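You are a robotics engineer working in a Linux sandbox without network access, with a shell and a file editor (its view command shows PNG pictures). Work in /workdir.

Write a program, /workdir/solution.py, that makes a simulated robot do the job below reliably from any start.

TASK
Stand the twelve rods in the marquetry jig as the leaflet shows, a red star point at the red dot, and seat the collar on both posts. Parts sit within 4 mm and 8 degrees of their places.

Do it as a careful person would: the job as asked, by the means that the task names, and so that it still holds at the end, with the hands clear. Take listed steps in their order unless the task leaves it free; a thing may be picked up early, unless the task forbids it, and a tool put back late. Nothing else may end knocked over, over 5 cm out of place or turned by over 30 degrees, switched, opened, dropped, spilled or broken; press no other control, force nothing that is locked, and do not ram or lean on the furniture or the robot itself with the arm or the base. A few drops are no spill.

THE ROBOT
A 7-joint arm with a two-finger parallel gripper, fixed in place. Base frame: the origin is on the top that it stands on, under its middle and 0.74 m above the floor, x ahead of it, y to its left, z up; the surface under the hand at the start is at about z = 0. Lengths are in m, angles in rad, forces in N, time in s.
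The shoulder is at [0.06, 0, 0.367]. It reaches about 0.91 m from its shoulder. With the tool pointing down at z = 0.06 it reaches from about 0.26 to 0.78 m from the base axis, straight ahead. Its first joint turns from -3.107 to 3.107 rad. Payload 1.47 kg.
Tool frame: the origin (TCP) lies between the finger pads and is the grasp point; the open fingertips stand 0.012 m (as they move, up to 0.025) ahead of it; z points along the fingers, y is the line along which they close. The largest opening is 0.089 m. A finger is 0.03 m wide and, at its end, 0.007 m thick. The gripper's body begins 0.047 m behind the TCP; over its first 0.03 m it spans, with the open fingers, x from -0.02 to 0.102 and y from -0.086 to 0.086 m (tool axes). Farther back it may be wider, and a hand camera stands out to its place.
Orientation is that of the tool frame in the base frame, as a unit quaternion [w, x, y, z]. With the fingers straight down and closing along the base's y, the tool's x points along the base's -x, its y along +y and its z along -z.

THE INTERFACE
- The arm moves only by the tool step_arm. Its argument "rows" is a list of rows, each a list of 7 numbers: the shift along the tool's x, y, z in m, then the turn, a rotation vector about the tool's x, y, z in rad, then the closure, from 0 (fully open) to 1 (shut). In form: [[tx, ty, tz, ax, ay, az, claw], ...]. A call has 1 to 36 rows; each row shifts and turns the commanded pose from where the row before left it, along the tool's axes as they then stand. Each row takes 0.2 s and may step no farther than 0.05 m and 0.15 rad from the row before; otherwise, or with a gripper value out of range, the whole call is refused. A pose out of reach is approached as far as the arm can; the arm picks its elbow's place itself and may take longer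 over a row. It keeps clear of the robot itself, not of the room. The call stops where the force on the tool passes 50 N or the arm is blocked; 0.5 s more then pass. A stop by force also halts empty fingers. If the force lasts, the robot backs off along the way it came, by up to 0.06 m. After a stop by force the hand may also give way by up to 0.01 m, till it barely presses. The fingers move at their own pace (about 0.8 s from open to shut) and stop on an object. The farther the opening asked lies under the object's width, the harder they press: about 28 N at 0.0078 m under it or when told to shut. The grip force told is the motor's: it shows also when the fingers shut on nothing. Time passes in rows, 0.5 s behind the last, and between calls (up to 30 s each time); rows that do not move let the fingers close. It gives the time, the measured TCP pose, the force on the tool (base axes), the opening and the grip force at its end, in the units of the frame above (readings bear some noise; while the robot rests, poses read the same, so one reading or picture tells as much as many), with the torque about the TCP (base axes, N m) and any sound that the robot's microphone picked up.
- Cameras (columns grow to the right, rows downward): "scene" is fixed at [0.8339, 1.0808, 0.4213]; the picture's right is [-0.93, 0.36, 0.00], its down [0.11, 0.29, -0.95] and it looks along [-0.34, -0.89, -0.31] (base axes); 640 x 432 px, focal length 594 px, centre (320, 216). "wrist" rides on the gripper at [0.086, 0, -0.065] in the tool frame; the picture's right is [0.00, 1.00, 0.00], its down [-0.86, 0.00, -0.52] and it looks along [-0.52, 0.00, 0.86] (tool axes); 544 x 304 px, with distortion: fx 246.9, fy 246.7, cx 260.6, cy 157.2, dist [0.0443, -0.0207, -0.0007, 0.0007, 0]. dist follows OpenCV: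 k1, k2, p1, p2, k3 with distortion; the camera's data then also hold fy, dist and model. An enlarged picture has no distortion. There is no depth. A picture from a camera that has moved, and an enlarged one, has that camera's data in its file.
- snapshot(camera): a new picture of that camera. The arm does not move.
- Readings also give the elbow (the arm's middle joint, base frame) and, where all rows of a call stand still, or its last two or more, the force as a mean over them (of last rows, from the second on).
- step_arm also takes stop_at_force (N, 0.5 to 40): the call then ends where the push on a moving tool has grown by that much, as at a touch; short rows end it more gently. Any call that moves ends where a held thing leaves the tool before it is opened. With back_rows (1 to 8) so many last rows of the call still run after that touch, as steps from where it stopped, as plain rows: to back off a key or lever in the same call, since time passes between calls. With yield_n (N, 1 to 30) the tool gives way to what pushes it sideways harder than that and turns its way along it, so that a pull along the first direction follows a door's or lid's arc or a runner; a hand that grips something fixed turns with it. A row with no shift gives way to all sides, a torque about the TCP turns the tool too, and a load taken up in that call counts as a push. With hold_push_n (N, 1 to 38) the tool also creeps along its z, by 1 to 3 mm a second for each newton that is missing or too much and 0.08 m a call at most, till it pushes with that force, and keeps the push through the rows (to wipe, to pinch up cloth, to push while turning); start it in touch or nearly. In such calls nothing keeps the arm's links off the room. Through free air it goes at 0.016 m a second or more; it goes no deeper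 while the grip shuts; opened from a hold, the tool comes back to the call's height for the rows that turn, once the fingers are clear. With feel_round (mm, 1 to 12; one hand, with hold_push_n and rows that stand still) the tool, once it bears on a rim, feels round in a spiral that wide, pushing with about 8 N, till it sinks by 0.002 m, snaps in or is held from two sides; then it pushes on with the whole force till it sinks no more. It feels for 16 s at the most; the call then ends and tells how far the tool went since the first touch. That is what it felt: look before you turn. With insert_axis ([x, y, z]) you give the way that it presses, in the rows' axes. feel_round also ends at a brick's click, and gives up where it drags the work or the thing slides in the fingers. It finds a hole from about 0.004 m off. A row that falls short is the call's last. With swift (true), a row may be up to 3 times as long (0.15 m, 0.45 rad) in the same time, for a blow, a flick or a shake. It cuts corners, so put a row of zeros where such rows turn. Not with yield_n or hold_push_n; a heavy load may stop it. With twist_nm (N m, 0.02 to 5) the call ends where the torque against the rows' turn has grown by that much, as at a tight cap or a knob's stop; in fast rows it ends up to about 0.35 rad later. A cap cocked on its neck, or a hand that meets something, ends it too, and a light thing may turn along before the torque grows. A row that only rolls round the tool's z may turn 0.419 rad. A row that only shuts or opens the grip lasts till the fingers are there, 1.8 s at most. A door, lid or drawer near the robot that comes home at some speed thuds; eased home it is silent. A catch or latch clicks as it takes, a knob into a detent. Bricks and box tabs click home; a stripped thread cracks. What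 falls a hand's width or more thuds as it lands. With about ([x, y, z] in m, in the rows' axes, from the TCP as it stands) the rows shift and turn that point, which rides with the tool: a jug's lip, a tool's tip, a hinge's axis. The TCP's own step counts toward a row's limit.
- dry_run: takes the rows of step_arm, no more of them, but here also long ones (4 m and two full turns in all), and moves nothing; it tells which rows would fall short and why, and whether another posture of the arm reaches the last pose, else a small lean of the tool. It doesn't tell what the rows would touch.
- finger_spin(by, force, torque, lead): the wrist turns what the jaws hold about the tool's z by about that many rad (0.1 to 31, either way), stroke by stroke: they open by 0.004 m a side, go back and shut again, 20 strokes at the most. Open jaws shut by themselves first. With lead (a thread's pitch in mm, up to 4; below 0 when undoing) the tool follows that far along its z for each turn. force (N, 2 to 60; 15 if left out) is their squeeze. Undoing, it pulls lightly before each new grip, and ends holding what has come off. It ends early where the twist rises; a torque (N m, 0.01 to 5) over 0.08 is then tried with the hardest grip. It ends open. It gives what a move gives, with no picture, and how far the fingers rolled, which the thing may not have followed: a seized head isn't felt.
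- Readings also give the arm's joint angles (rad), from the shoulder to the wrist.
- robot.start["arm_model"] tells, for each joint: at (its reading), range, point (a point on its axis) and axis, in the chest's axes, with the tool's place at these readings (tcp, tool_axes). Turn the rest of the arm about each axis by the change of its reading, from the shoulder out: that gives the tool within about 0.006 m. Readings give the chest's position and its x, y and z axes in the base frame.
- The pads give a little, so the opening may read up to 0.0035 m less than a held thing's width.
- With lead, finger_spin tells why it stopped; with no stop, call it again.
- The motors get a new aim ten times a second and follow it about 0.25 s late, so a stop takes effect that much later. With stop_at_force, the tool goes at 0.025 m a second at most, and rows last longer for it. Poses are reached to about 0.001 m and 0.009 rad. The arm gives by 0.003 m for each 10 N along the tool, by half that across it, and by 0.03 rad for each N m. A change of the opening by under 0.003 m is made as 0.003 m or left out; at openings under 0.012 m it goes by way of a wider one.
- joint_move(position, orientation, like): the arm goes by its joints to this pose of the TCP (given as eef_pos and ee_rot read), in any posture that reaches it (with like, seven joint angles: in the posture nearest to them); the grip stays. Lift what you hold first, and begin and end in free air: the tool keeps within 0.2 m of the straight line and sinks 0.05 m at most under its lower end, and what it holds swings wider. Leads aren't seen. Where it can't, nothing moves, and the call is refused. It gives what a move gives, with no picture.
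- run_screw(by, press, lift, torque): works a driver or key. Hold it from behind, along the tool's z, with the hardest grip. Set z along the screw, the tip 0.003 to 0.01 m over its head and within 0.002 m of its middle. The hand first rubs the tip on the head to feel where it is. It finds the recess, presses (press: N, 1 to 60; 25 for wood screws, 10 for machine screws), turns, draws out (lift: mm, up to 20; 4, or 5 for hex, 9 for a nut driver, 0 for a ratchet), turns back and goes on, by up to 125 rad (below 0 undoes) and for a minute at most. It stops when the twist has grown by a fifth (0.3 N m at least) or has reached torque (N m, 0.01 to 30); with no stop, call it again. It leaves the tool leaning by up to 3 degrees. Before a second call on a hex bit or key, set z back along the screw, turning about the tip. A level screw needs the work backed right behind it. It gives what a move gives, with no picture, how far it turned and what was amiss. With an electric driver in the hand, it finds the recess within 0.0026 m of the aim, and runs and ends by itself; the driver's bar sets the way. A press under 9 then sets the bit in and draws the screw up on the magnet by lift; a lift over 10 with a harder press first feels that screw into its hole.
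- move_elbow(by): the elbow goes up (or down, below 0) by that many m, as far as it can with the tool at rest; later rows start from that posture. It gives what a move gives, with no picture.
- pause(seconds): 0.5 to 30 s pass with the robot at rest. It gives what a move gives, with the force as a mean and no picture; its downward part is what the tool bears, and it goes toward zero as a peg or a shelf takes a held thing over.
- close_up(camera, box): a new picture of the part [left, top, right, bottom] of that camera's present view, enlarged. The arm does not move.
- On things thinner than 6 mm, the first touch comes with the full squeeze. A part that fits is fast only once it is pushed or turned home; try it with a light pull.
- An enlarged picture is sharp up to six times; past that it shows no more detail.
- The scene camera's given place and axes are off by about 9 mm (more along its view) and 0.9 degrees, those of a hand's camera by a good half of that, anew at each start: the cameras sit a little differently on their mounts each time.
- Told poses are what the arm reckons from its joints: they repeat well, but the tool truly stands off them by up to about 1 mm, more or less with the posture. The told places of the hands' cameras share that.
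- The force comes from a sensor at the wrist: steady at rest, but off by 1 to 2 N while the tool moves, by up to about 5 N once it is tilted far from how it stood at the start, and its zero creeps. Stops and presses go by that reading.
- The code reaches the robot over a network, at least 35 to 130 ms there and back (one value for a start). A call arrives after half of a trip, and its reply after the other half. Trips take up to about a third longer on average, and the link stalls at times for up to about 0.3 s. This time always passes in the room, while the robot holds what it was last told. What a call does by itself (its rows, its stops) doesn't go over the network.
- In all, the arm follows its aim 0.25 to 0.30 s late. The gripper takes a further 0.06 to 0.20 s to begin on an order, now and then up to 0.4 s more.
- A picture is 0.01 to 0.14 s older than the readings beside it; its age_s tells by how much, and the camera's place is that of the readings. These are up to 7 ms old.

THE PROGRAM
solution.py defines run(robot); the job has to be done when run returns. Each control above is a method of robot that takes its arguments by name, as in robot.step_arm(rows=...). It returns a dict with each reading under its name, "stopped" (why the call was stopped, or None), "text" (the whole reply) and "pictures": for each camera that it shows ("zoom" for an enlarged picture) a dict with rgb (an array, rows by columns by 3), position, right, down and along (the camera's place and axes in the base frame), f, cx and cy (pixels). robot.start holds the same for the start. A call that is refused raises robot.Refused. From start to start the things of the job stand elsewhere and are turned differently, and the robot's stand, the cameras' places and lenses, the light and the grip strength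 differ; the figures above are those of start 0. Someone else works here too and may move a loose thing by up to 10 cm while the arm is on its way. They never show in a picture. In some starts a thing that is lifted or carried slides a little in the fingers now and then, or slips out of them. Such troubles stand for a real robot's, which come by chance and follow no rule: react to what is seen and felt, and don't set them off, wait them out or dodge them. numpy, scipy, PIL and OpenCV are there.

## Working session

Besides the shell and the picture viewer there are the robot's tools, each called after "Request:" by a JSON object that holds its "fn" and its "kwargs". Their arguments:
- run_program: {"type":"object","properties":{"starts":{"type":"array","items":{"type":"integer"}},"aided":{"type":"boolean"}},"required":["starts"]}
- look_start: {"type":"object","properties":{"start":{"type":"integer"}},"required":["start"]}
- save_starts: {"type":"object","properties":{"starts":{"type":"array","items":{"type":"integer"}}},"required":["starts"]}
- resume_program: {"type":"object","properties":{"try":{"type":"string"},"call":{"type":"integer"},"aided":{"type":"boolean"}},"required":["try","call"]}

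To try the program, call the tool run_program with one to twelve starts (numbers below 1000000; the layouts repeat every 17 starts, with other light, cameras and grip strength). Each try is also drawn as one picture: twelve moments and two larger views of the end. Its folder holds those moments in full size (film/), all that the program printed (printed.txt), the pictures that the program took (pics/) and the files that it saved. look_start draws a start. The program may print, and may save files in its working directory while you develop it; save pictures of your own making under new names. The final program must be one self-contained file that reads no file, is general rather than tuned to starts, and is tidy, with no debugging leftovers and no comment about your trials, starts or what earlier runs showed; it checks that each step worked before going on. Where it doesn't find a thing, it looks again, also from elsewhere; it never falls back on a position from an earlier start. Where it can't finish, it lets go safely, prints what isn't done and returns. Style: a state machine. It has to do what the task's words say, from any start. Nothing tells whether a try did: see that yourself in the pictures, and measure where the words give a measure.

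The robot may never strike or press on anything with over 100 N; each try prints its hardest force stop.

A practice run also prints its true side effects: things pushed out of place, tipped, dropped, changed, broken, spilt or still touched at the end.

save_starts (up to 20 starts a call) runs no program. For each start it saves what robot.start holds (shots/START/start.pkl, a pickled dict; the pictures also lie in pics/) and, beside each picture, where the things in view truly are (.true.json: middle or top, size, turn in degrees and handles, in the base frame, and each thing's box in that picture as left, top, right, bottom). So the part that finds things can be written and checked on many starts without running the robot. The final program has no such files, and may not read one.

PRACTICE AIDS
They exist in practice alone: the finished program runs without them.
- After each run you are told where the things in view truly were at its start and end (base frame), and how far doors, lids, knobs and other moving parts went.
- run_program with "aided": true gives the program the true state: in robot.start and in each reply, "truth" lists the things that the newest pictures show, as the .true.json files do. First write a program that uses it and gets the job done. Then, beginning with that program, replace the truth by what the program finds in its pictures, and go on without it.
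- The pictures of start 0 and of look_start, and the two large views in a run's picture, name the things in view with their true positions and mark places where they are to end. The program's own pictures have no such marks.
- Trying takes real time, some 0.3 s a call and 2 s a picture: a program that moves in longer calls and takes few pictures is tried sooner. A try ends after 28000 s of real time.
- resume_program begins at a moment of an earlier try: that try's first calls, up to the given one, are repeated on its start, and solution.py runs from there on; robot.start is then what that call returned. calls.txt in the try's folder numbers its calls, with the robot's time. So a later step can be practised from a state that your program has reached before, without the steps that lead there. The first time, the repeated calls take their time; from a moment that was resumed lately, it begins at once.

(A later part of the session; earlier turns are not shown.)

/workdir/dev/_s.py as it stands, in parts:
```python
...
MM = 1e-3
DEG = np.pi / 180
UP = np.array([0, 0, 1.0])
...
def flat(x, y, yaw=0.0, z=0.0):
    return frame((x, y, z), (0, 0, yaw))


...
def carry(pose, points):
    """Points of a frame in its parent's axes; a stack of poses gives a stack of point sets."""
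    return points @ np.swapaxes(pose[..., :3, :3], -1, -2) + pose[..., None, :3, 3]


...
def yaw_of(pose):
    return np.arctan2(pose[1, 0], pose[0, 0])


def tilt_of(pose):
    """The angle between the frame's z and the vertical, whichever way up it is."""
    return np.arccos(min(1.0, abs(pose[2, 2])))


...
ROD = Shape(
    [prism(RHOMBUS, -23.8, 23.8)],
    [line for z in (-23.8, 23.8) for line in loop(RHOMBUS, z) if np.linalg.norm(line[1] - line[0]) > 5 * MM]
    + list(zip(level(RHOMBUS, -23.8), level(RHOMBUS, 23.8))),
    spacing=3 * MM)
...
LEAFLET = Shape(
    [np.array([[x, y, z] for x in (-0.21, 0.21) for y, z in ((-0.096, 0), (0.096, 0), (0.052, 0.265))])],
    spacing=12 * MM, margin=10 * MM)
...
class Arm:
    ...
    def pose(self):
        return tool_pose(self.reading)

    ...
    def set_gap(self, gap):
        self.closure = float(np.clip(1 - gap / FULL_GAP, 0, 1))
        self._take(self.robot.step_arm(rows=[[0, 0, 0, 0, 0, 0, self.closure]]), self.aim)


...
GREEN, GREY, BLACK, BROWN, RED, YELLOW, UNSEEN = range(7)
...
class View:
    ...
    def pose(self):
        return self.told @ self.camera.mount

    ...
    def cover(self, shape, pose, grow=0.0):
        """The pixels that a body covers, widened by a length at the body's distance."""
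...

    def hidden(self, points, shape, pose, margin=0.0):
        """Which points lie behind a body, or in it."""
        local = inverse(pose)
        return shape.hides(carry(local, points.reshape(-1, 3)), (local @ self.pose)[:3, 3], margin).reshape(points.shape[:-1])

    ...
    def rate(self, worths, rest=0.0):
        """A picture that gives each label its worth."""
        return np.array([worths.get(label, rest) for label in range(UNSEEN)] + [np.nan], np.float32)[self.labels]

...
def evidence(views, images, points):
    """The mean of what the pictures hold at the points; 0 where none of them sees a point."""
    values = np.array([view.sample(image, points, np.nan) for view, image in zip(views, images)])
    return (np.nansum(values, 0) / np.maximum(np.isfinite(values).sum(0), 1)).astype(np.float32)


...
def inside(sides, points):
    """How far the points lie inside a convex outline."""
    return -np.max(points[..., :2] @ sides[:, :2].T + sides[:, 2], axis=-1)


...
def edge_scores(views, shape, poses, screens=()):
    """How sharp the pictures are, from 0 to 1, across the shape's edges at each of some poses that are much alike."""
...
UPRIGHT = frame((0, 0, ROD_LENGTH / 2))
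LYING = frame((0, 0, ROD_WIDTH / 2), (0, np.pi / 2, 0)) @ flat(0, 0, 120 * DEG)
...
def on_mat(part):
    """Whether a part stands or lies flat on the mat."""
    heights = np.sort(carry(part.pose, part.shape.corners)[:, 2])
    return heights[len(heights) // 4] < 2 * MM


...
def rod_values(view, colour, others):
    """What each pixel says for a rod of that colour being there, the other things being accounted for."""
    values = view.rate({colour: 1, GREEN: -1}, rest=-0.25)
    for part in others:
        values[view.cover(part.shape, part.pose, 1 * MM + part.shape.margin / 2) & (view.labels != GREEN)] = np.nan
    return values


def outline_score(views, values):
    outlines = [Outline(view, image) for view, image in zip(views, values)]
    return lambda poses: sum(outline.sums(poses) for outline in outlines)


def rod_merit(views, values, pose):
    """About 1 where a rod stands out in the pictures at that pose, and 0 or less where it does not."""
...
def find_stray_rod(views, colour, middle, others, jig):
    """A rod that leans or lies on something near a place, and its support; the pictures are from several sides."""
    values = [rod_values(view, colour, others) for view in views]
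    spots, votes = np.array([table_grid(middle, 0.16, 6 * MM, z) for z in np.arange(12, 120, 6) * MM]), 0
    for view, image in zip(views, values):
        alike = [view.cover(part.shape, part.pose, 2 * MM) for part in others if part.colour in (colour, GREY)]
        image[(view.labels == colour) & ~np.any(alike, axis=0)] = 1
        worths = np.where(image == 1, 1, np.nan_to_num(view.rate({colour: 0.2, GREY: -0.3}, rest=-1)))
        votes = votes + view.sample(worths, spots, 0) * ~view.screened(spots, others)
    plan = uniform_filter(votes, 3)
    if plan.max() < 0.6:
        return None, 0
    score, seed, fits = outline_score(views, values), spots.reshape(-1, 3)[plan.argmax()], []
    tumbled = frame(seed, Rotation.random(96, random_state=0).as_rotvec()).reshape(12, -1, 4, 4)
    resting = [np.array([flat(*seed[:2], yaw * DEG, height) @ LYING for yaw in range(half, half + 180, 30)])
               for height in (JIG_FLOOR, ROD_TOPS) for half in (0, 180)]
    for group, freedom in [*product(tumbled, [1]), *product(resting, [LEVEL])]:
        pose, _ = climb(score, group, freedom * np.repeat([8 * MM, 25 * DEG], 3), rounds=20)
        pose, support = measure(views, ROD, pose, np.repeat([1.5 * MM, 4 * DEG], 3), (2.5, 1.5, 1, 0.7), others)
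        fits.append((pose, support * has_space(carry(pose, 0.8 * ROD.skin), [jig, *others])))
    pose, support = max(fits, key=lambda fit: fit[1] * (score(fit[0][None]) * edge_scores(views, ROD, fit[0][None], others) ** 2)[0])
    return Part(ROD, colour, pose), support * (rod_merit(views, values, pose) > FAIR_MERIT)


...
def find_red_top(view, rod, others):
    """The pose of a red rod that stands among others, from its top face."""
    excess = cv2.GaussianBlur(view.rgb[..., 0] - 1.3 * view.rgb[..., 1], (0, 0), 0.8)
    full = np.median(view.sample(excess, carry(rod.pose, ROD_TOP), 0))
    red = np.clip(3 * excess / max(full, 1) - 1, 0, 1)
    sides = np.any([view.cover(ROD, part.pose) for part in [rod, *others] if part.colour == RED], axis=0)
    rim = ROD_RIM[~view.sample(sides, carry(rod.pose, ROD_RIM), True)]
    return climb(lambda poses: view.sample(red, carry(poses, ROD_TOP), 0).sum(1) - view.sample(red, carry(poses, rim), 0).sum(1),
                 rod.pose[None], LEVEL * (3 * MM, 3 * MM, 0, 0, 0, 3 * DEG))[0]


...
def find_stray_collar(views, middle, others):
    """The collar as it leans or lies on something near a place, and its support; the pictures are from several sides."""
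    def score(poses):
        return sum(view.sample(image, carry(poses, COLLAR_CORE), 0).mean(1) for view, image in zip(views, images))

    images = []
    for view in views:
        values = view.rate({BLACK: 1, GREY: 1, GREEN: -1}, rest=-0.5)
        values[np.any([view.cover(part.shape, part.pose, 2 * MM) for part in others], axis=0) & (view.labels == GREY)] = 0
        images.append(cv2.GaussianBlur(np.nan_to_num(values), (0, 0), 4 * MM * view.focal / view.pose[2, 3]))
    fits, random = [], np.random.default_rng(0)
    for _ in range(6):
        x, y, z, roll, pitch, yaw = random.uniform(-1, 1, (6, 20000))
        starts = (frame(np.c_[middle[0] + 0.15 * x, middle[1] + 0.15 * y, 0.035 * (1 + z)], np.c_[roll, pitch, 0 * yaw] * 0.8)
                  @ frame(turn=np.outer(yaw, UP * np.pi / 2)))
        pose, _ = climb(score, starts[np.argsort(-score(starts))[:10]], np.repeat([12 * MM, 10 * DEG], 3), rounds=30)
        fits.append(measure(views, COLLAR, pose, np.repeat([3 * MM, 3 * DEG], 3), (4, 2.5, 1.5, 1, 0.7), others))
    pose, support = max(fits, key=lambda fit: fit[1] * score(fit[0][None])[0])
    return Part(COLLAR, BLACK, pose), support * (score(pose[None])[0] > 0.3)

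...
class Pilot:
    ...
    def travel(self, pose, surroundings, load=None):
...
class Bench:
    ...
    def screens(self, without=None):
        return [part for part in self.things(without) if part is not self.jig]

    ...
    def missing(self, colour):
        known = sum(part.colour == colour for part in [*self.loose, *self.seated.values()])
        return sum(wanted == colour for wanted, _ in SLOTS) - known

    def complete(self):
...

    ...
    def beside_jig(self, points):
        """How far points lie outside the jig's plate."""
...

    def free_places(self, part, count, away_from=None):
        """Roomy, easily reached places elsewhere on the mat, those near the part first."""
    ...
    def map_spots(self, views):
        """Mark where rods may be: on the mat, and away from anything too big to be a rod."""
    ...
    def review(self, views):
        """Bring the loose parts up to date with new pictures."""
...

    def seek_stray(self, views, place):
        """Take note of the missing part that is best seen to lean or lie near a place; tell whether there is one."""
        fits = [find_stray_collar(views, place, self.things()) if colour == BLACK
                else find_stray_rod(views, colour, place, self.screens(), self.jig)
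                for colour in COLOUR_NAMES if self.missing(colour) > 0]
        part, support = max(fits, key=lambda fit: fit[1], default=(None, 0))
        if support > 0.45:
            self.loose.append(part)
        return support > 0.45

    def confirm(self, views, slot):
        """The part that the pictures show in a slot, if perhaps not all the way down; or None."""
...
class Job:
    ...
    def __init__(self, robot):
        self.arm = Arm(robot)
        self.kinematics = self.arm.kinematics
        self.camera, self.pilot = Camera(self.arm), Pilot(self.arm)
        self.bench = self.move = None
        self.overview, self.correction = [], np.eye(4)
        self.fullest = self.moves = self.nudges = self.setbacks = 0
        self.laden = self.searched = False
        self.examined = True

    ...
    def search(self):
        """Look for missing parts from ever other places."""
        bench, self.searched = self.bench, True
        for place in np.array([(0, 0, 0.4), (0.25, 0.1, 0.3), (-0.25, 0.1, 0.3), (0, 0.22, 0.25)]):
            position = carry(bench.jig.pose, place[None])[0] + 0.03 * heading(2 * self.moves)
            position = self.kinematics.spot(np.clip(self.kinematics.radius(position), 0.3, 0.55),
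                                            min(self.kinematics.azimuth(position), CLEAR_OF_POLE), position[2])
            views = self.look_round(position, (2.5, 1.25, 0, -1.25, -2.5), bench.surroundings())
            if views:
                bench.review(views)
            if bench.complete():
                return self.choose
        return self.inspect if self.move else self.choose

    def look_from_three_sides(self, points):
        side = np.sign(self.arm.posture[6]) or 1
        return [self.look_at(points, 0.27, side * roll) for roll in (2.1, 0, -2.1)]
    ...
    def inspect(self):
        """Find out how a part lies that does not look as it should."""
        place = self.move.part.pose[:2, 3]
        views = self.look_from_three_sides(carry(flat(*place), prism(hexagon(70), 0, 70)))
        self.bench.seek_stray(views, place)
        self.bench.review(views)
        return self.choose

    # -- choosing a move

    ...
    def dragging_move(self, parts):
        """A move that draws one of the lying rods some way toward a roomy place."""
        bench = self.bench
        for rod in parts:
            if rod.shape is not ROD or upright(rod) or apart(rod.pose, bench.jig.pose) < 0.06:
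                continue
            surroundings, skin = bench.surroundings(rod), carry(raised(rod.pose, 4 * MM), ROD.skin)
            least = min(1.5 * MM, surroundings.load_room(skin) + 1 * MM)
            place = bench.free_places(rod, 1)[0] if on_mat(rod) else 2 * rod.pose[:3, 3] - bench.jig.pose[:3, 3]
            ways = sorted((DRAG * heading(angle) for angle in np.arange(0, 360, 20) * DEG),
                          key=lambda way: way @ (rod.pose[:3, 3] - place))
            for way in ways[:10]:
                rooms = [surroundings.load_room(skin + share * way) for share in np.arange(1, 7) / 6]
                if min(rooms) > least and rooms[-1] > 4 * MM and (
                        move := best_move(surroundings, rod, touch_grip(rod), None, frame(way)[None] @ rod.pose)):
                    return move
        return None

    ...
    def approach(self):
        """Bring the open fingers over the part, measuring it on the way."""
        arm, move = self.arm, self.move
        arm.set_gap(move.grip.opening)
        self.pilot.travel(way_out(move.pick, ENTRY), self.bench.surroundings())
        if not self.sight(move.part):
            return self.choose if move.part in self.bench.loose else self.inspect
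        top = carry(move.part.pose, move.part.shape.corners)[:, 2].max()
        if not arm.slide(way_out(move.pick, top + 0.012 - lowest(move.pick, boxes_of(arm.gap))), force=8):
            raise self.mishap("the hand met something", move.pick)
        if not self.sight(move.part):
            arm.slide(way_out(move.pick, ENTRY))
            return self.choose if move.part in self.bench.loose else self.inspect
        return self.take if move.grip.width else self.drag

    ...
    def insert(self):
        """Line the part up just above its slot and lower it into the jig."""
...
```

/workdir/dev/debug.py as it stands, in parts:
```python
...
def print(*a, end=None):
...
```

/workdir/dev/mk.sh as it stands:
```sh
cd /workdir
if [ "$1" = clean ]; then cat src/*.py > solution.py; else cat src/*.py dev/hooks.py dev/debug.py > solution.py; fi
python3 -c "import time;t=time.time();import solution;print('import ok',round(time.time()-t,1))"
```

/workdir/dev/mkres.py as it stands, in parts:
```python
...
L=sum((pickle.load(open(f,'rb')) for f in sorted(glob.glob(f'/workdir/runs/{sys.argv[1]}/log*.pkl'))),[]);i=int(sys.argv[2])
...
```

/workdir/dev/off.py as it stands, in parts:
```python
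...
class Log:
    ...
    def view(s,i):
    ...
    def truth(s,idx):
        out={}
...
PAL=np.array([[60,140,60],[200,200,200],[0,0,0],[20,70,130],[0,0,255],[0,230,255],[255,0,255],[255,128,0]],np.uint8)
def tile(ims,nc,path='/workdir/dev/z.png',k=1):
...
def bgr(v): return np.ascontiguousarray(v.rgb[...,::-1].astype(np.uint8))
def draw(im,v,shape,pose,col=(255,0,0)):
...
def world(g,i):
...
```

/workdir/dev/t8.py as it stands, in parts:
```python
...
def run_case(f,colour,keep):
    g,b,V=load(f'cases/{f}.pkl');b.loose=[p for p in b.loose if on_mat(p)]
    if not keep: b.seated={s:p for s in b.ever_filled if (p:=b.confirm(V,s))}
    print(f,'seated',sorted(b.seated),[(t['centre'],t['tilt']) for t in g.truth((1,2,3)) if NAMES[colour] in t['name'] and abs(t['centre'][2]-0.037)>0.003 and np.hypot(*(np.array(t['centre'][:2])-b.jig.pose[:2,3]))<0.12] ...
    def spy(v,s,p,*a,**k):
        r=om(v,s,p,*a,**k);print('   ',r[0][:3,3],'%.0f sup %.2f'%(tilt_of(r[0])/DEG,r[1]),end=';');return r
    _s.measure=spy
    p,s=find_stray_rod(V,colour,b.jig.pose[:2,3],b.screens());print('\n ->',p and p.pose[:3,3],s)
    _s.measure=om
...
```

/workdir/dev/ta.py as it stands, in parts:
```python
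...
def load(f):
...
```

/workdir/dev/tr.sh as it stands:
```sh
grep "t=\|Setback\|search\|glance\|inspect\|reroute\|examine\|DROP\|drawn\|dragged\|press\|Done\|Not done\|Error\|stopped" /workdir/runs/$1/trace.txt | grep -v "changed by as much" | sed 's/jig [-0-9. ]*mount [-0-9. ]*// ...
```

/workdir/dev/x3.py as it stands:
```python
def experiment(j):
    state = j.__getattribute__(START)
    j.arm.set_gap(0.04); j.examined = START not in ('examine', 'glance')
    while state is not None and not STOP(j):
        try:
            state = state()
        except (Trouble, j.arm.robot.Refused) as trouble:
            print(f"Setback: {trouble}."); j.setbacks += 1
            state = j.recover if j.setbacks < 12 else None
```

Request:
{"fn": "run_program", "kwargs": {"starts": [21,20,22,25], "aided": true}}

```text
start 21: the program ran to its end; ended at 778 s after 538 calls; force stops 0; side effects: none; picture: runs/040_start21/film.png
truly, at the start (base frame, m): red marquetry rod middle [0.326, 0.327, 0.025], turned 124.0 degrees; yellow marquetry rod middle [0.241, -0.054, 0.025], turned 137.0 degrees; red marquetry rod middle [0.648, 0.281, 0.025], turned -129.0 degrees; yellow marquetry rod middle [0.567, 0.516, 0.025], turned 36.0 degrees; red marquetry rod middle [0.479, 0.033, 0.025], turned -124.0 degrees; yellow marquetry rod middle [0.24, -0.184, 0.025], turned -160.0 degrees; brown marquetry rod middle [0.501, 0.424, 0.025], turned -40.0 degrees; brown marquetry rod middle [0.626, 0.182, 0.025], turned 15.0 degrees; brown marquetry rod middle [0.673, 0.393, 0.025], turned 87.0 degrees; brown marquetry rod middle [0.272, 0.107, 0.025], turned -140.0 degrees; brown marquetry rod middle [0.175, -0.081, 0.025], turned -80.0 degrees; brown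 marquetry rod middle [0.315, -0.1, 0.025], turned -155.0 degrees; clamping collar middle [0.367, -0.197, 0.007], turned -136.0 degrees
truly, at the end (base frame, m): red marquetry rod middle [0.326, 0.327, 0.025], turned 124.0 degrees; yellow marquetry rod middle [0.241, -0.054, 0.025], turned 137.0 degrees; red marquetry rod middle [0.648, 0.281, 0.025], turned -129.0 degrees; yellow marquetry rod middle [0.567, 0.516, 0.025], turned 36.0 degrees; red marquetry rod middle [0.479, 0.033, 0.025], turned -124.0 degrees; yellow marquetry rod middle [0.24, -0.184, 0.025], turned -160.0 degrees; brown marquetry rod middle [0.405, 0.101, 0.037], turned -44.0 degrees; brown marquetry rod middle [0.475, 0.12, 0.037], turned 75.0 degrees; brown marquetry rod middle [0.429, 0.123, 0.037], turned 73.0 degrees; brown marquetry rod middle [0.465, 0.16, 0.037], turned -45.0 degrees; brown marquetry rod middle [0.424, 0.172, 0.037], turned 15.0 degrees; brown marquetry rod middle [0.446, 0.09, 0.037], turned 15.0 degrees; clamping collar middle [0.367, -0.197, 0.007], turned -136.0 degrees
Setback: the part slipped out.
!DROP slot 5 35.8 -19.8
Setback: the part slipped out.
Setback: no brown rod is in sight and within reach.
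Setback: no brown rod is in sight and within reach.
Setback: no brown rod is in sight and within reach.
Setback: no brown rod is in sight and within reach.
Not done: brown rod (step 6), red rod (step 7), red rod (step 8), red rod (step 9), yellow
{'] t=': 12, 'caught': 0, 'search:': 4, 'inspect:': 2, 'examine:': 6, 'press:': 0, 'reroute:': 0, 'drawn': 0} real 513 s, cpu 67 s

start 20: the program ran to its end; ended at 1579 s after 1081 calls; force stops 0; side effects: none; picture: runs/040_start20/film.png
truly, at the start (base frame, m): red marquetry rod middle [0.367, 0.386, 0.025], turned -1.0 degrees; yellow marquetry rod middle [0.259, 0.234, 0.025], turned 129.0 degrees; red marquetry rod middle [0.581, 0.145, 0.025], turned 64.0 degrees; yellow marquetry rod middle [0.608, 0.414, 0.025], turned 90.0 degrees; red marquetry rod middle [0.364, -0.015, 0.025], turned 57.0 degrees; yellow marquetry rod middle [0.178, -0.107, 0.025], turned -145.0 degrees; brown marquetry rod middle [0.563, 0.345, 0.025], turned -65.0 degrees; brown marquetry rod middle [0.552, 0.239, 0.025], turned 33.0 degrees; brown marquetry rod middle [0.673, 0.334, 0.025], turned -21.0 degrees; brown marquetry rod middle [0.337, 0.046, 0.025], turned -165.0 degrees; brown marquetry rod middle [0.226, -0.006, 0.025], turned -79.0 degrees; brown marquetry rod middle [0.306, -0.061, 0.025], turned -121.0 degrees; clamping collar middle [0.344, -0.181, 0.007], turned -136.0 degrees; leaflet middle [0.67, -0.118, 0.133], turned -131.0 degrees
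truly, at the end (base frame, m): 
Setback: the part slipped out.
!DROP slot 7 13.1 -43.3
Setback: the part slipped out.
!DROP slot 9 69.6 2.8
Setback: the part slipped out.
!DROP slot 11 1.9 -41.9
Setback: the part slipped out.
Done: twelve rods stand in the jig and the collar is seated.
{'] t=': 37, 'caught': 2, 'search:': 0, 'inspect:': 1, 'examine:': 14, 'press:': 0, 'reroute:': 3, 'drawn': 3} real 1059 s, cpu 120 s

start 22: the program ran to its end; ended at 1138 s after 819 calls; force stops 0; side effects: none; picture: runs/040_start22/film.png
truly, at the start (base frame, m): red marquetry rod middle [0.245, 0.531, 0.025], turned 168.0 degrees; yellow marquetry rod middle [0.174, 0.109, 0.025], turned -83.0 degrees; red marquetry rod middle [0.268, 0.619, 0.025], turned 83.0 degrees; yellow marquetry rod middle [0.173, 0.668, 0.025], turned -122.0 degrees; red marquetry rod middle [0.24, 0.217, 0.025], turned -50.0 degrees; yellow marquetry rod middle [0.284, 0.077, 0.025], turned -139.0 degrees; brown marquetry rod middle [0.124, 0.524, 0.025], turned -122.0 degrees; brown marquetry rod middle [0.313, 0.548, 0.025], turned 70.0 degrees; brown marquetry rod middle [0.358, 0.726, 0.025], turned -147.0 degrees; brown marquetry rod middle [0.101, 0.356, 0.025], turned 121.0 degrees; brown marquetry rod middle [0.335, 0.172, 0.025], turned -79.0 degrees; clamping collar middle [0.489, 0.073, 0.007], turned -100.0 degrees; leaflet middle [0.576, 0.425, 0.133], turned -84.0 degrees
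truly, at the end (base frame, m): red marquetry rod middle [0.471, 0.405, 0.025], turned 123.0 degrees; yellow marquetry rod middle [0.174, 0.109, 0.025], turned -83.0 degrees; red marquetry rod middle [0.278, 0.329, 0.037], turned -60.0 degrees; yellow marquetry rod middle [0.173, 0.668, 0.025], turned -122.0 degrees; red marquetry rod middle [0.24, 0.35, 0.037], turned 0.0 degrees; yellow marquetry rod middle [0.284, 0.077, 0.025], turned -139.0 degrees; brown marquetry rod middle [0.265, 0.309, 0.037], turned 0.0 degrees; brown marquetry rod middle [0.265, 0.392, 0.037], turned -180.0 degrees; brown marquetry rod middle [0.228, 0.329, 0.037], turned -60.0 degrees; brown marquetry rod middle [0.302, 0.37, 0.037], turned 121.0 degrees; brown marquetry rod middle [0.229, 0.371, 0.037], turned -121.0 degrees; brown marquetry rod middle [0.302, 0.33, 0.037], turned 60.0 degrees; clamping collar middle [0.489, 0.073, 0.007], turned -100.0 degrees
Setback: the part slipped out.
!DROP slot 7 3.7 -9.4
Setback: the part slipped out.
Setback: no red rod is in sight and within reach.
Setback: no red rod is in sight and within reach.
Setback: no red rod is in sight and within reach.
Setback: no red rod is in sight and within reach.
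Not done: red rod (step 9), yellow rod (step 10), yellow rod (step 11), yellow rod (step 1
{'] t=': 20, 'caught': 1, 'search:': 5, 'inspect:': 2, 'examine:': 9, 'press:': 0, 'reroute:': 0, 'drawn': 0} real 732 s, cpu 94 s

start 25: the program ran to its end; ended at 1185 s after 838 calls; force stops 0; side effects: none; picture: runs/040_start25/film.png
truly, at the start (base frame, m): red marquetry rod middle [0.413, 0.261, 0.025], turned -149.0 degrees; yellow marquetry rod middle [0.26, -0.045, 0.025], turned -34.0 degrees; red marquetry rod middle [0.545, 0.157, 0.025], turned 125.0 degrees; yellow marquetry rod middle [0.704, 0.256, 0.025], turned 96.0 degrees; red marquetry rod middle [0.542, -0.103, 0.025], turned -170.0 degrees; yellow marquetry rod middle [0.22, -0.229, 0.025], turned -160.0 degrees; brown marquetry rod middle [0.482, 0.34, 0.025], turned 55.0 degrees; brown marquetry rod middle [0.605, 0.024, 0.025], turned -172.0 degrees; brown marquetry rod middle [0.664, 0.168, 0.025], turned -94.0 degrees; brown marquetry rod middle [0.364, -0.076, 0.025], turned 146.0 degrees; brown marquetry rod middle [0.194, -0.164, 0.025], turned -138.0 degrees; brown marquetry rod middle [0.283, -0.123, 0.025], turned -134.0 degrees; clamping collar middle [0.362, -0.328, 0.007], turned -37.0 degrees
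truly, at the end (base frame, m): red marquetry rod middle [0.459, 0.067, 0.037], turned -166.0 degrees; yellow marquetry rod middle [0.45, 0.044, 0.037], turned 136.0 degrees; red marquetry rod middle [0.417, 0.078, 0.037], turned 135.0 degrees; yellow marquetry rod middle [0.441, 0.084, 0.037], turned 75.0 degrees; red marquetry rod middle [0.428, 0.036, 0.037], turned 76.0 degrees; yellow marquetry rod middle [0.411, 0.054, 0.037], turned 13.0 degrees; brown marquetry rod middle [0.465, 0.09, 0.037], turned 135.0 degrees; brown marquetry rod middle [0.446, 0.02, 0.037], turned -164.0 degrees; brown marquetry rod middle [0.405, 0.031, 0.037], turned 135.0 degrees; brown marquetry rod middle [0.476, 0.049, 0.037], turned 75.0 degrees; brown marquetry rod middle [0.394, 0.071, 0.037], turned 75.0 degrees; brown marquetry rod middle [0.425, 0.101, 0.037], turned 15.0 degrees; clamping collar middle [0.436, 0.061, 0.045], turned -135.0 degrees; leaflet middle [0.727, -0.141, 0.133], turned -137.0 degrees
Setback: the part slipped out.
!DROP slot 7 -0.2 0.9
Setback: the part slipped out.
!DROP slot 9 -25.3 -2.0
Setback: the part slipped out.
!DROP slot 11 -47.2 -7.4
Setback: the part slipped out.
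Done: twelve rods stand in the jig and the collar is seated.
{'] t=': 30, 'caught': 0, 'search:': 0, 'inspect:': 1, 'examine:': 12, 'press:': 0, 'reroute:': 0, 'drawn': 1} real 804 s, cpu 117 s
```

```bash
cd /workdir && ls runs | tail -5 && sh dev/tr.sh 040_start21 170 | tail -32; echo; sh dev/tr.sh 040_start22 170 | tail -32
```

```text
039_start32
040_start20
040_start21
040_start22
040_start25
[126] examine: missing [0, 0, 0, 0] seated 2 log 37 STRAY 0.434 0.128 0.024 tilt 90 | true-own 0.3 0.6 0.2 yaw 0.4 tilt 90
[126] t=178 slot None brown rod at 0.434 0.128 0.024 tilt 90 -> 0.495 0.351 0.025 w 24/31 lean 36/70 effort 5.3
[147] examine: missing [0, 0, 0, 0] seated 2 log 42
[147] t=219 slot 2 brown rod at 0.495 0.351 0.025 tilt 0 -> 0.405 0.101 0.037 w 24/40 lean 0/0 effort 0.4
[159] inspect: missing [0, 0, 0, 0] seated 2 log 47
[159] t=240 slot 2 brown rod at 0.531 0.408 0.025 tilt 0 -> 0.405 0.101 0.037 w 24/40 lean 0/0 effort 0.4
[193] t=281 slot None brown rod at 0.271 0.106 0.025 tilt 0 -> 0.435 0.371 0.025 w 24/40 lean 15/15 effort 0.2
[208] t=314 slot 3 brown rod at 0.435 0.371 0.025 tilt 0 -> 0.464 0.161 0.037 w 24/40 lean 0/0 effort 0.3
[241] t=351 slot None brown rod at 0.174 -0.082 0.025 tilt 0 -> 0.435 0.371 0.025 w 46/62 lean 30/30 effort 1.4
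[261] t=387 slot 4 brown rod at 0.435 0.371 0.025 tilt 0 -> 0.424 0.172 0.037 w 24/40 lean 0/0 effort 0.1
[294] t=426 slot None brown rod at 0.673 0.393 0.025 tilt 0 -> 0.495 0.351 0.025 w 24/40 lean 15/15 effort 0.1
[310] t=460 slot 5 brown rod at 0.495 0.351 0.025 tilt 0 -> 0.394 0.142 0.037 w 24/40 lean 0/0 effort 1.9
!DROP slot 5 35.8 -19.8
Setback: the part slipped out.
[329] glance: missing [1, 0, 0, 0] seated 5 log 79
[335] examine: missing [1, 0, 0, 0] seated 5 log 82
[376] search: missing [1, 0, 0, 0] seated 5 log 102
[382] inspect: missing [1, 0, 0, 0] seated 5 log 105
Setback: no brown rod is in sight and within reach.
[387] glance: missing [1, 0, 0, 0] seated 5 log 107
[393] examine: missing [1, 0, 0, 0] seated 5 log 110
[434] search: missing [1, 0, 0, 0] seated 5 log 130
Setback: no brown rod is in sight and within reach.
[439] glance: missing [1, 0, 0, 0] seated 5 log 132
[445] examine: missing [1, 0, 0, 0] seated 5 log 135
[485] search: missing [1, 0, 0, 0] seated 5 log 155
Setback: no brown rod is in sight and within reach.
[490] glance: missing [1, 0, 0, 0] seated 5 log 157
[496] examine: missing [1, 0, 0, 0] seated 5 log 160
[537] search: missing [1, 0, 0, 0] seated 5 log 180
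Setback: no brown rod is in sight and within reach.
Not done: brown rod (step 6), red rod (step 7), red rod (step 8), red rod (step 9), yellow rod (step 10), yellow rod (step 11), yellow rod (step 12), collar (step 13).

[340] t=498 slot None brown rod at 0.265 0.392 0.037 tilt 0 -> 0.025 0.430 0.025 w 24/40 lean 0/0 effort 1.6
[361] examine: missing [0, 0, 0, 0] seated 3 log 84 STRAY 0.256 0.352 0.024 tilt 90 | true-own -0.4 -0.8 0.0 yaw -0.4 tilt 90
[361] t=541 slot None brown rod at 0.256 0.352 0.024 tilt 90 -> 0.425 0.230 0.025 w 24/31 lean 34/70 effort 5.9
[384] examine: missing [0, 0, 0, 0] seated 3 log 89
[384] t=583 slot 3 brown rod at 0.425 0.230 0.025 tilt 0 -> 0.265 0.392 0.037 w 24/40 lean 0/0 effort 0.8
[417] t=622 slot 4 brown rod at 0.025 0.430 0.025 tilt 0 -> 0.229 0.371 0.037 w 24/40 lean 0/0 effort 0.1
[450] t=660 slot 5 brown rod at 0.025 0.550 0.025 tilt 0 -> 0.229 0.329 0.037 w 24/40 lean 0/0 effort 1.9
[483] t=701 slot 6 red rod at 0.240 0.218 0.025 tilt 0 -> 0.241 0.350 0.037 w 24/40 lean 0/0 effort 3.9
[512] t=735 slot 7 red rod at 0.244 0.533 0.025 tilt 0 -> 0.277 0.329 0.037 w 24/40 lean 0/0 effort 3.9
!DROP slot 7 3.7 -9.4
Setback: the part slipped out.
[531] glance: missing [0, 1, 0, 0] seated 7 log 122
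[537] examine: missing [0, 1, 0, 0] seated 7 log 125
[578] search: missing [0, 1, 0, 0] seated 7 log 145
[584] inspect: missing [0, 1, 0, 0] seated 7 log 148
[584] t=834 slot 7 red rod at 0.268 0.620 0.025 tilt 0 -> 0.277 0.329 0.037 w 24/40 lean 0/0 effort 3.9
[656] search: missing [0, 1, 0, 0] seated 8 log 175
[662] inspect: missing [0, 1, 0, 0] seated 8 log 178
Setback: no red rod is in sight and within reach.
[667] glance: missing [0, 1, 0, 0] seated 8 log 180
[673] examine: missing [0, 1, 0, 0] seated 8 log 183
[714] search: missing [0, 1, 0, 0] seated 8 log 203
Setback: no red rod is in sight and within reach.
[719] glance: missing [0, 1, 0, 0] seated 8 log 205
[725] examine: missing [0, 1, 0, 0] seated 8 log 208
[766] search: missing [0, 1, 0, 0] seated 8 log 228
Setback: no red rod is in sight and within reach.
[771] glance: missing [0, 1, 0, 0] seated 8 log 230
[777] examine: missing [0, 1, 0, 0] seated 8 log 233
[818] search: missing [0, 1, 0, 0] seated 8 log 253
Setback: no red rod is in sight and within reach.
Not done: red rod (step 9), yellow rod (step 10), yellow rod (step 11), yellow rod (step 12), collar (step 13).
```

```bash
cd /workdir/dev; cat mkcases.py; python3 mkcases.py 040_start21 040_start22 040_start20 040_start25 | tail -3; cat > t9.py <<'E'
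from off import *
ims=[]
for run,idx in (('040_start21',(80,81,82)),('040_start22',(123,124,125)),('040_start22',(173,174,175)),('040_start22',(176,177,178))):
    g=Log(run);b,m=world(g,idx[0])
    for i in idx:
        v=g.view(i);im=bgr(v);draw(im,v,LEAFLET,b.leaflet.pose);ims.append(im)
    print([(t['name'][:5],t['centre'],t['tilt']) for t in g.truth(idx) if 'red' in t['name'] or 'leaf' in t['name']], b.leaflet.pose[:3,3],yaw_of(b.leaflet.pose)/DEG)
tile(ims,3)
E
python3 t9.py
```

```text
"""collect all examine triples (world before, pictures, truth) into cases/*.pkl"""
from off import *
import os
os.makedirs('cases',exist_ok=True)
for run in sys.argv[1:]:
    g=Log(run);L=g.L;filled=set()
    for i,l in enumerate(L):
        if l.get('world'): filled|=set(l['world']['seated'])
        if i>=2 and all('look_from_three_sides/examine' in L[k]['tag'] for k in (i-2,i-1,i)) and not (i>=3 and 'three_sides/examine' in L[i-3]['tag']) and l.get('truth'):
            pickle.dump([L[0]]+[dict(L[k],filled=set(filled)) for k in (i-2,i-1,i)],open(f'cases/{run}_{i}.pkl','wb'))
[('red m', [0.326, 0.327, 0.025], 0), ('red m', [0.648, 0.281, 0.025], 0), ('red m', [0.479, 0.033, 0.025], 0), ('leafl', [0.709, -0.046, 0.133], 0)] [ 0.703 -0.039  0.   ] -131.99999999999997
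[('red m', [0.471, 0.405, 0.025], 52), ('red m', [0.268, 0.619, 0.025], 0), ('red m', [0.24, 0.35, 0.037], 0), ('leafl', [0.576, 0.425, 0.133], 0)] [0.572 0.425 0.   ] -83.00000000000003
[('red m', [0.471, 0.405, 0.025], 52), ('red m', [0.278, 0.329, 0.037], 0), ('red m', [0.24, 0.35, 0.037], 0)] [0.572 0.425 0.   ] -83.00000000000003
[('red m', [0.471, 0.405, 0.025], 52), ('red m', [0.278, 0.329, 0.037], 0), ('red m', [0.24, 0.35, 0.037], 0), ('leafl', [0.576, 0.425, 0.133], 0)] [0.572 0.425 0.   ] -83.00000000000003
```

View /workdir/dev/z.png

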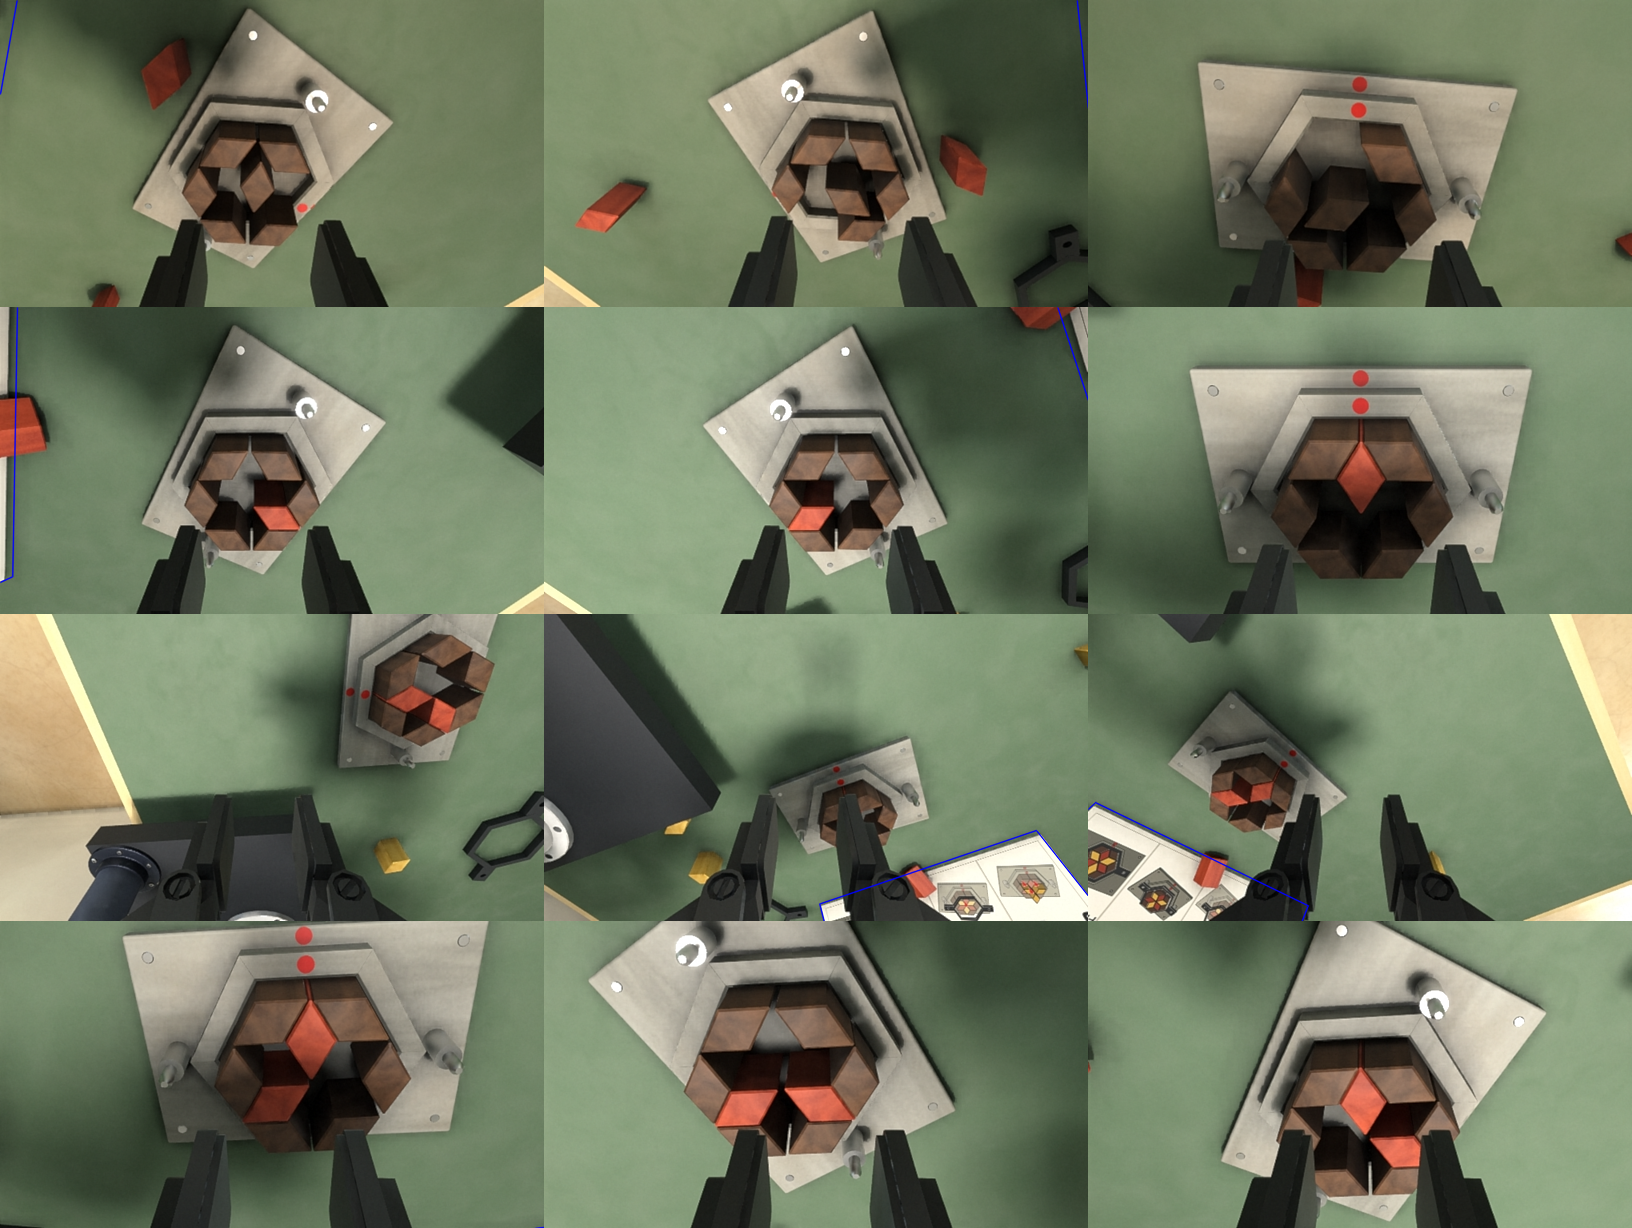

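```bash
cd /workdir && python3 - <<'E'
import sys;sys.path.insert(0,'dev');from ed import *
sub(R,'''    resting = [np.array([flat(*seed[:2], yaw * DEG, height) @ LYING for yaw in range(half, half + 180, 30)])
               for height in (JIG_FLOOR, ROD_TOPS) for half in (0, 180)]
''','''    resting = [np.array([flat(*seed[:2], yaw * DEG, height) @ stance for yaw in range(first, first + 180, 30)])
               for height in (JIG_FLOOR, ROD_TOPS) for stance, first in ((LYING, 0), (LYING, 180), (UPRIGHT, 0))]
''')
E
cd dev; cat > t9.py <<'E'
from ta import *
import _s
om=_s.measure;ims=[]
for f in ('040_start21_82','040_start21_110'):
    g,b,V=load(f'cases/{f}.pkl')
    b.loose=[p for p in b.loose if on_mat(p)];b.seated={s:p for s in b.ever_filled if (p:=b.confirm(V,s))}
    vals=[rod_values(v,BROWN,b.screens()) for v in V];sc=outline_score(V,vals)
    def spy(v,s,p,*a,**k):
        r=om(v,s,p,*a,**k);print('   ',r[0][:3,3],'%.0f sup %.2f sc %.0f edge %.3f low %.1f merit %.2f'%(tilt_of(r[0])/DEG,r[1],sc(r[0][None])[0]*1e6,edge_scores(V,ROD,r[0][None],b.screens())[0],carry(r[0],ROD.corners)[:,2].min()*1e3,rod_merit(V,vals,r[0])));return r
    _s.measure=spy;print(f,sorted(b.seated))
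    p,s=find_stray_rod(V,BROWN,b.jig.pose[:2,3],b.screens(),b.jig);_s.measure=om;print(p and p.pose[:3,3],s)
    if not ims: ims=[PAL[v.labels] for v in V]+[np.repeat(np.uint8(np.nan_to_num(x)*127+127)[...,None],3,2) for x in vals]
tile(ims,3)
E
python3 t9.py
```

```text
040_start21_82 [0, 1, 2, 3, 4]
    [0.435 0.122 0.023] 57 sup 0.21 sc 3002 edge 0.311 low -0.9 merit 0.81
    [0.434 0.121 0.023] 61 sup 0.23 sc 3018 edge 0.315 low -0.5 merit 0.81
    [0.435 0.122 0.024] 52 sup 0.29 sc 3024 edge 0.322 low -1.2 merit 0.84
    [0.436 0.127 0.019] 60 sup 0.25 sc 2979 edge 0.282 low -4.5 merit 0.79
    [0.435 0.122 0.027] 61 sup 0.31 sc 2966 edge 0.333 low 3.3 merit 0.83
    [0.435 0.122 0.024] 49 sup 0.30 sc 3003 edge 0.340 low -1.8 merit 0.83
    [0.433 0.121 0.023] 60 sup 0.26 sc 2997 edge 0.318 low -0.4 merit 0.82
    [0.435 0.122 0.024] 55 sup 0.23 sc 3028 edge 0.320 low -0.8 merit 0.83
    [0.435 0.121 0.027] 61 sup 0.32 sc 2905 edge 0.352 low 3.1 merit 0.81
    [0.43  0.125 0.027] 14 sup 0.29 sc 2917 edge 0.428 low -1.2 merit 0.80
    [0.435 0.121 0.027] 61 sup 0.31 sc 2902 edge 0.353 low 3.1 merit 0.81
    [0.435 0.122 0.025] 55 sup 0.24 sc 2997 edge 0.323 low -0.1 merit 0.81
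    [0.437 0.122 0.024] 89 sup 0.31 sc 2874 edge 0.345 low 11.3 merit 0.83
    [0.433 0.12  0.024] 88 sup 0.32 sc 2763 edge 0.416 low 11.2 merit 0.82
    [0.429 0.123 0.038] 0 sup 0.83 sc 2868 edge 0.693 low 13.6 merit 0.99
    [0.437 0.135 0.074] 89 sup 0.27 sc 1288 edge 0.298 low 61.1 merit 0.31
    [0.439 0.127 0.075] 88 sup 0.37 sc 1283 edge 0.354 low 61.5 merit 0.47
    [0.43  0.133 0.088] 3 sup 0.26 sc 336 edge 0.300 low 62.9 merit -0.09
[0.429 0.123 0.038] 0.8260869565217391
040_start21_110 [0, 1, 2, 3, 4]
    [0.435 0.121 0.024] 56 sup 0.28 sc 2986 edge 0.316 low -1.1 merit 0.83
    [0.431 0.125 0.03 ] 11 sup 0.33 sc 2915 edge 0.473 low 2.7 merit 0.87
    [0.435 0.121 0.024] 56 sup 0.28 sc 2983 edge 0.317 low -0.9 merit 0.81
    [0.435 0.122 0.024] 55 sup 0.26 sc 2998 edge 0.309 low -0.7 merit 0.82
    [0.435 0.121 0.023] 56 sup 0.28 sc 2976 edge 0.311 low -1.1 merit 0.82
    [0.435 0.121 0.024] 56 sup 0.29 sc 2983 edge 0.317 low -0.9 merit 0.81
    [0.435 0.122 0.024] 54 sup 0.25 sc 2985 edge 0.306 low -0.7 merit 0.82
    [0.435 0.121 0.024] 56 sup 0.29 sc 2980 edge 0.320 low -0.9 merit 0.81
    [0.438 0.124 0.019] 62 sup 0.26 sc 2904 edge 0.313 low -3.8 merit 0.73
    [0.435 0.121 0.024] 56 sup 0.27 sc 2977 edge 0.317 low -1.0 merit 0.82
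    [0.435 0.122 0.024] 55 sup 0.27 sc 3009 edge 0.310 low -1.2 merit 0.85
    [0.435 0.122 0.024] 55 sup 0.28 sc 2996 edge 0.317 low -0.7 merit 0.82
    [0.436 0.122 0.024] 88 sup 0.32 sc 2836 edge 0.329 low 11.1 merit 0.81
    [0.434 0.121 0.023] 84 sup 0.33 sc 2777 edge 0.398 low 8.8 merit 0.79
    [0.429 0.123 0.037] 0 sup 0.84 sc 2841 edge 0.690 low 13.5 merit 0.95
    [0.441 0.133 0.075] 89 sup 0.30 sc 1340 edge 0.330 low 62.3 merit 0.71
    [0.439 0.126 0.074] 88 sup 0.36 sc 1301 edge 0.348 low 61.0 merit 0.50
    [0.43  0.135 0.087] 2 sup 0.32 sc 362 edge 0.268 low 63.2 merit 0.04
[0.429 0.123 0.037] 0.843065693430657
```

```bash
cd /workdir && python3 - <<'E'
import sys;sys.path.insert(0,'dev');from ed import *
sub(B,'''    def seek_stray(self, views, place):''','''    def suspects(self, views):
        """Places on the mat at which the pictures show something of a missing rod's colour."""
        places, spots = [], np.nan_to_num(self.spots)
        for colour in (BROWN, RED, YELLOW):
            if self.missing(colour) > 0:
                values = [rod_values(view, colour, self.screens(self.leaflet)) for view in views]
                plan = cv2.blur(evidence(views, values, spots + 0.02 * UP), (5, 5)) * np.isfinite(self.spots[..., 2])
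                for _ in range(2):
                    if plan.max() > 0.25:
                        places.append(spots.reshape(-1, 3)[plan.argmax()])
                        plan[np.linalg.norm(spots - places[-1], axis=-1) < 0.1] = 0
        return places

    def seek_stray(self, views, place):''')
sub(R,'''        alike = [view.cover(part.shape, part.pose, 2 * MM) for part in others if part.colour in (colour, GREY)]
        image[(view.labels == colour) & ~np.any(alike, axis=0)] = 1
        worths = np.where(image == 1, 1, np.nan_to_num(view.rate({colour: 0.2, GREY: -0.3}, rest=-1)))
''','''        alike, printed = (view.covered([part for part in others if part.colour == kind], 2 * MM) for kind in (colour, GREY))
        unexplained = (view.labels == colour) & ~alike
        image[unexplained] = np.where(printed, 0.6, 1)[unexplained]
        worths = np.where(unexplained, image, np.nan_to_num(view.rate({colour: 0.2, GREY: -0.3}, rest=-1)))
''')
sub(V,'''    def hidden(self, points''','''    def covered(self, parts, grow=0.0):
        return np.any([np.zeros(self.rgb.shape[:2])] + [self.cover(part.shape, part.pose, grow) for part in parts], axis=0)

    def hidden(self, points''')
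sub(R,'''    sides = np.any([view.cover(ROD, part.pose) for part in [rod, *others] if part.colour == RED], axis=0)
''','''    sides = view.covered([part for part in [rod, *others] if part.colour == RED])
''')
sub(R,'''values[np.any([view.cover(part.shape, part.pose, 2 * MM) for part in others], axis=0) & (view.labels == GREY)] = 0''','''values[view.covered(others, 2 * MM) & (view.labels == GREY)] = 0''')
sub(J,'''        bench, self.searched = self.bench, True
''','''        bench, self.searched, seen = self.bench, True, []
''')
sub(J,'''            if bench.complete():
                return self.choose
        return self.inspect if self.move else self.choose
''','''            if bench.complete():
                return self.choose
            seen += views
        self.suspects = bench.suspects(seen) + ([self.move.part.pose[:3, 3]] if self.move else [])
        return self.inspect if self.suspects else self.choose
''')
sub(J,'''        place = self.move.part.pose[:2, 3]
''','''        place = self.suspects.pop(0)[:2]
''')
sub(J,'''        self.bench.review(views)
        return self.choose

    # -- choosing''','''        self.bench.review(views)
        return self.inspect if self.suspects and not self.bench.complete() else self.choose

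    # -- choosing''')
sub(J,'''        arm.set_gap(move.grip.opening)
        self.pilot.travel(way_out''','''        self.suspects = [move.part.pose[:3, 3]]
        arm.set_gap(move.grip.opening)
        self.pilot.travel(way_out''')
sub(J,'self.overview, self.correction = [], np.eye(4)','self.overview, self.suspects, self.correction = [], [], np.eye(4)')
sub(J,'''            place = bench.free_places(rod, 1)[0] if on_mat(rod) else 2 * rod.pose[:3, 3] - bench.jig.pose[:3, 3]
''','''            middle = rod.pose[:3, 3]
            place = 2 * middle - bench.jig.pose[:3, 3] if bench.beside_jig(middle[None]) < 0.02 else bench.free_places(rod, 1)[0]
''')
sub(J,'key=lambda way: way @ (rod.pose[:3, 3] - place))','key=lambda way: way @ (middle - place))')
E
sh dev/mk.sh; cd dev; cat > t10.py <<'E'
from off import *
g=Log('040_start22')
b0,_=world(g,20)
for first in (126,156):
    b,m=world(g,first);V=[g.view(i) for i in range(first,first+20)]
    b.map_spots([g.view(i) for i in range(1,16) if 'look_round' in g.L[i]['tag']])
    t=time.time();print(b.suspects(V),time.time()-t)
    for c in (BROWN,YELLOW):
        bb,_=world(g,first);bb.spots=b.spots;bb.missing=lambda k:int(k==c);print(c,bb.suspects(V))
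E
python3 t10.py; cat res.sh mkres.py; grep -n "log 14[58]" ../runs/040_start22/trace.txt
```

```text
import ok 0.7
[array([0.461, 0.398, 0.   ])] 1.540703296661377
3 [array([ 0.141, -0.258,  0.   ]), array([ 0.453, -0.258,  0.   ])]
5 []
[array([0.461, 0.398, 0.   ])] 1.4190292358398438
3 [array([ 0.113, -0.262,  0.   ]), array([0.509, 0.966, 0.   ])]
5 []
# sh dev/res.sh RUN LOGIDX START 'stop expression'
cd /workdir; sh dev/mk.sh >/dev/null; python3 dev/mkres.py $1 $2 dev/x3.py; echo "START = '$3'
STOP = lambda j: $4" >> solution.py
"""python3 dev/mkres.py RUN LOGINDEX [experiment.py] : append a resume stub to solution.py (debug build); experiment(j) is run"""
import pickle,sys,base64,zlib,glob,numpy as np
L=sum((pickle.load(open(f,'rb')) for f in sorted(glob.glob(f'/workdir/runs/{sys.argv[1]}/log*.pkl'))),[]);i=int(sys.argv[2])
w=L[0]['wrist']
st=dict(L[0]['start']);st.pop('truth',None);st['pictures']={'wrist':{**w,'rgb':np.zeros_like(w['rgb'])}}
blob=base64.b64encode(zlib.compress(pickle.dumps((st,L[i]['world'])))).decode()
print('resume at call',L[i]['n'],L[i]['tag'])
open('/workdir/solution.py','a').write(f'''
import base64 as _b64, zlib as _zl
_ST, _W = _pickle.loads(_zl.decompress(_b64.b64decode("{blob}")))
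def _run(robot):
    global JOB
    robot.start = _ST
    _LOG[0] = dict(tag='start', start={{k: v for k, v in _ST.items() if k != 'pictures'}}, wrist=_ST['pictures']['wrist'])
    JOB = j = Job(robot); w = _W
    j.arm.reading = robot.pause(seconds=0.5); j.arm.aim = j.arm.pose; j.arm.closure = 1 - j.arm.gap / FULL_GAP
    j.camera.mount, j.camera.mat = w['mount'], w['mat']
    j.bench = b = Bench(j.kinematics, w['sides'], w['jig'], w['leaflet'])
    mk = lambda c, p: Part(COLLAR if c == BLACK else ROD, c, p)
    b.loose = [mk(*x) for x in w['loose']]; b.seated = {{k: mk(*x) for k, x in w['seated'].items()}}
    b.spots = table_grid(w['jig'][:2, 3], 0.7, 4 * MM); b.spots[(inside(b.mat, b.spots) < 0.015) | (np.linalg.norm(b.spots, axis=-1) > 0.95) | (b.beside_jig(b.spots) < 0.005)] = np.nan
    m = w['move']
    if m:
        grip = next(g for g in [*TOP_GRIPS, TAB_GRIP, *SIDE_GRIPS, *END_GRIPS, RING_GRIP] if g.width == m['width'])
        j.move = Move(mk(m['colour'], m['pose']), grip, m['slot'], m['grasp'], m['goal'], m.get('lift', 0.0135 if m['colour'] in (RED, YELLOW) else 0), 0)
        if robot.last['finger_force'] > 5:
            j.laden = True; j.arm.closure = 1 - (grip.width - 10 * MM) / FULL_GAP
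    experiment(j)
''' + open(sys.argv[3]).read())
155:[578] search: jig 0.2651 0.3504 90.15 mount -0.4 8.8 -0.4 missing [0, 1, 0, 0] seated 7 log 145
156:[584] inspect: jig 0.2651 0.3504 90.15 mount -0.4 8.8 -0.4 missing [0, 1, 0, 0] seated 7 log 148
```

```bash
cd /workdir && python3 - <<'E'
import sys;sys.path.insert(0,'dev');from ed import *
sub(J,'''self.suspects = bench.suspects(seen) + ([self.move.part.pose[:3, 3]] if self.move else [])''','''self.suspects = ([self.move.part.pose[:3, 3]] if self.move else []) + bench.suspects(seen)''')
sub(B,'''        places, spots = [], np.nan_to_num(self.spots)
''','''        places, spots, likely = [], np.nan_to_num(self.spots), inside(self.mat, self.spots) > 0.04
''')
sub(B,'''(5, 5)) * np.isfinite(self.spots[..., 2])
                for _ in range(2):''','''(5, 5)) * likely
                for _ in range(2):''')
E
cat dev/x3.py; sh dev/res.sh 040_start22 125 choose 'len(j.bench.seated) >= 9'
```

```text
def experiment(j):
    state = j.__getattribute__(START)
    j.arm.set_gap(0.04); j.examined = START not in ('examine', 'glance')
    while state is not None and not STOP(j):
        try:
            state = state()
        except (Trouble, j.arm.robot.Refused) as trouble:
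            print(f"Setback: {trouble}."); j.setbacks += 1
            state = j.recover if j.setbacks < 12 else None
resume at call 537 537:look_at/look_from_three_sides/examine
```

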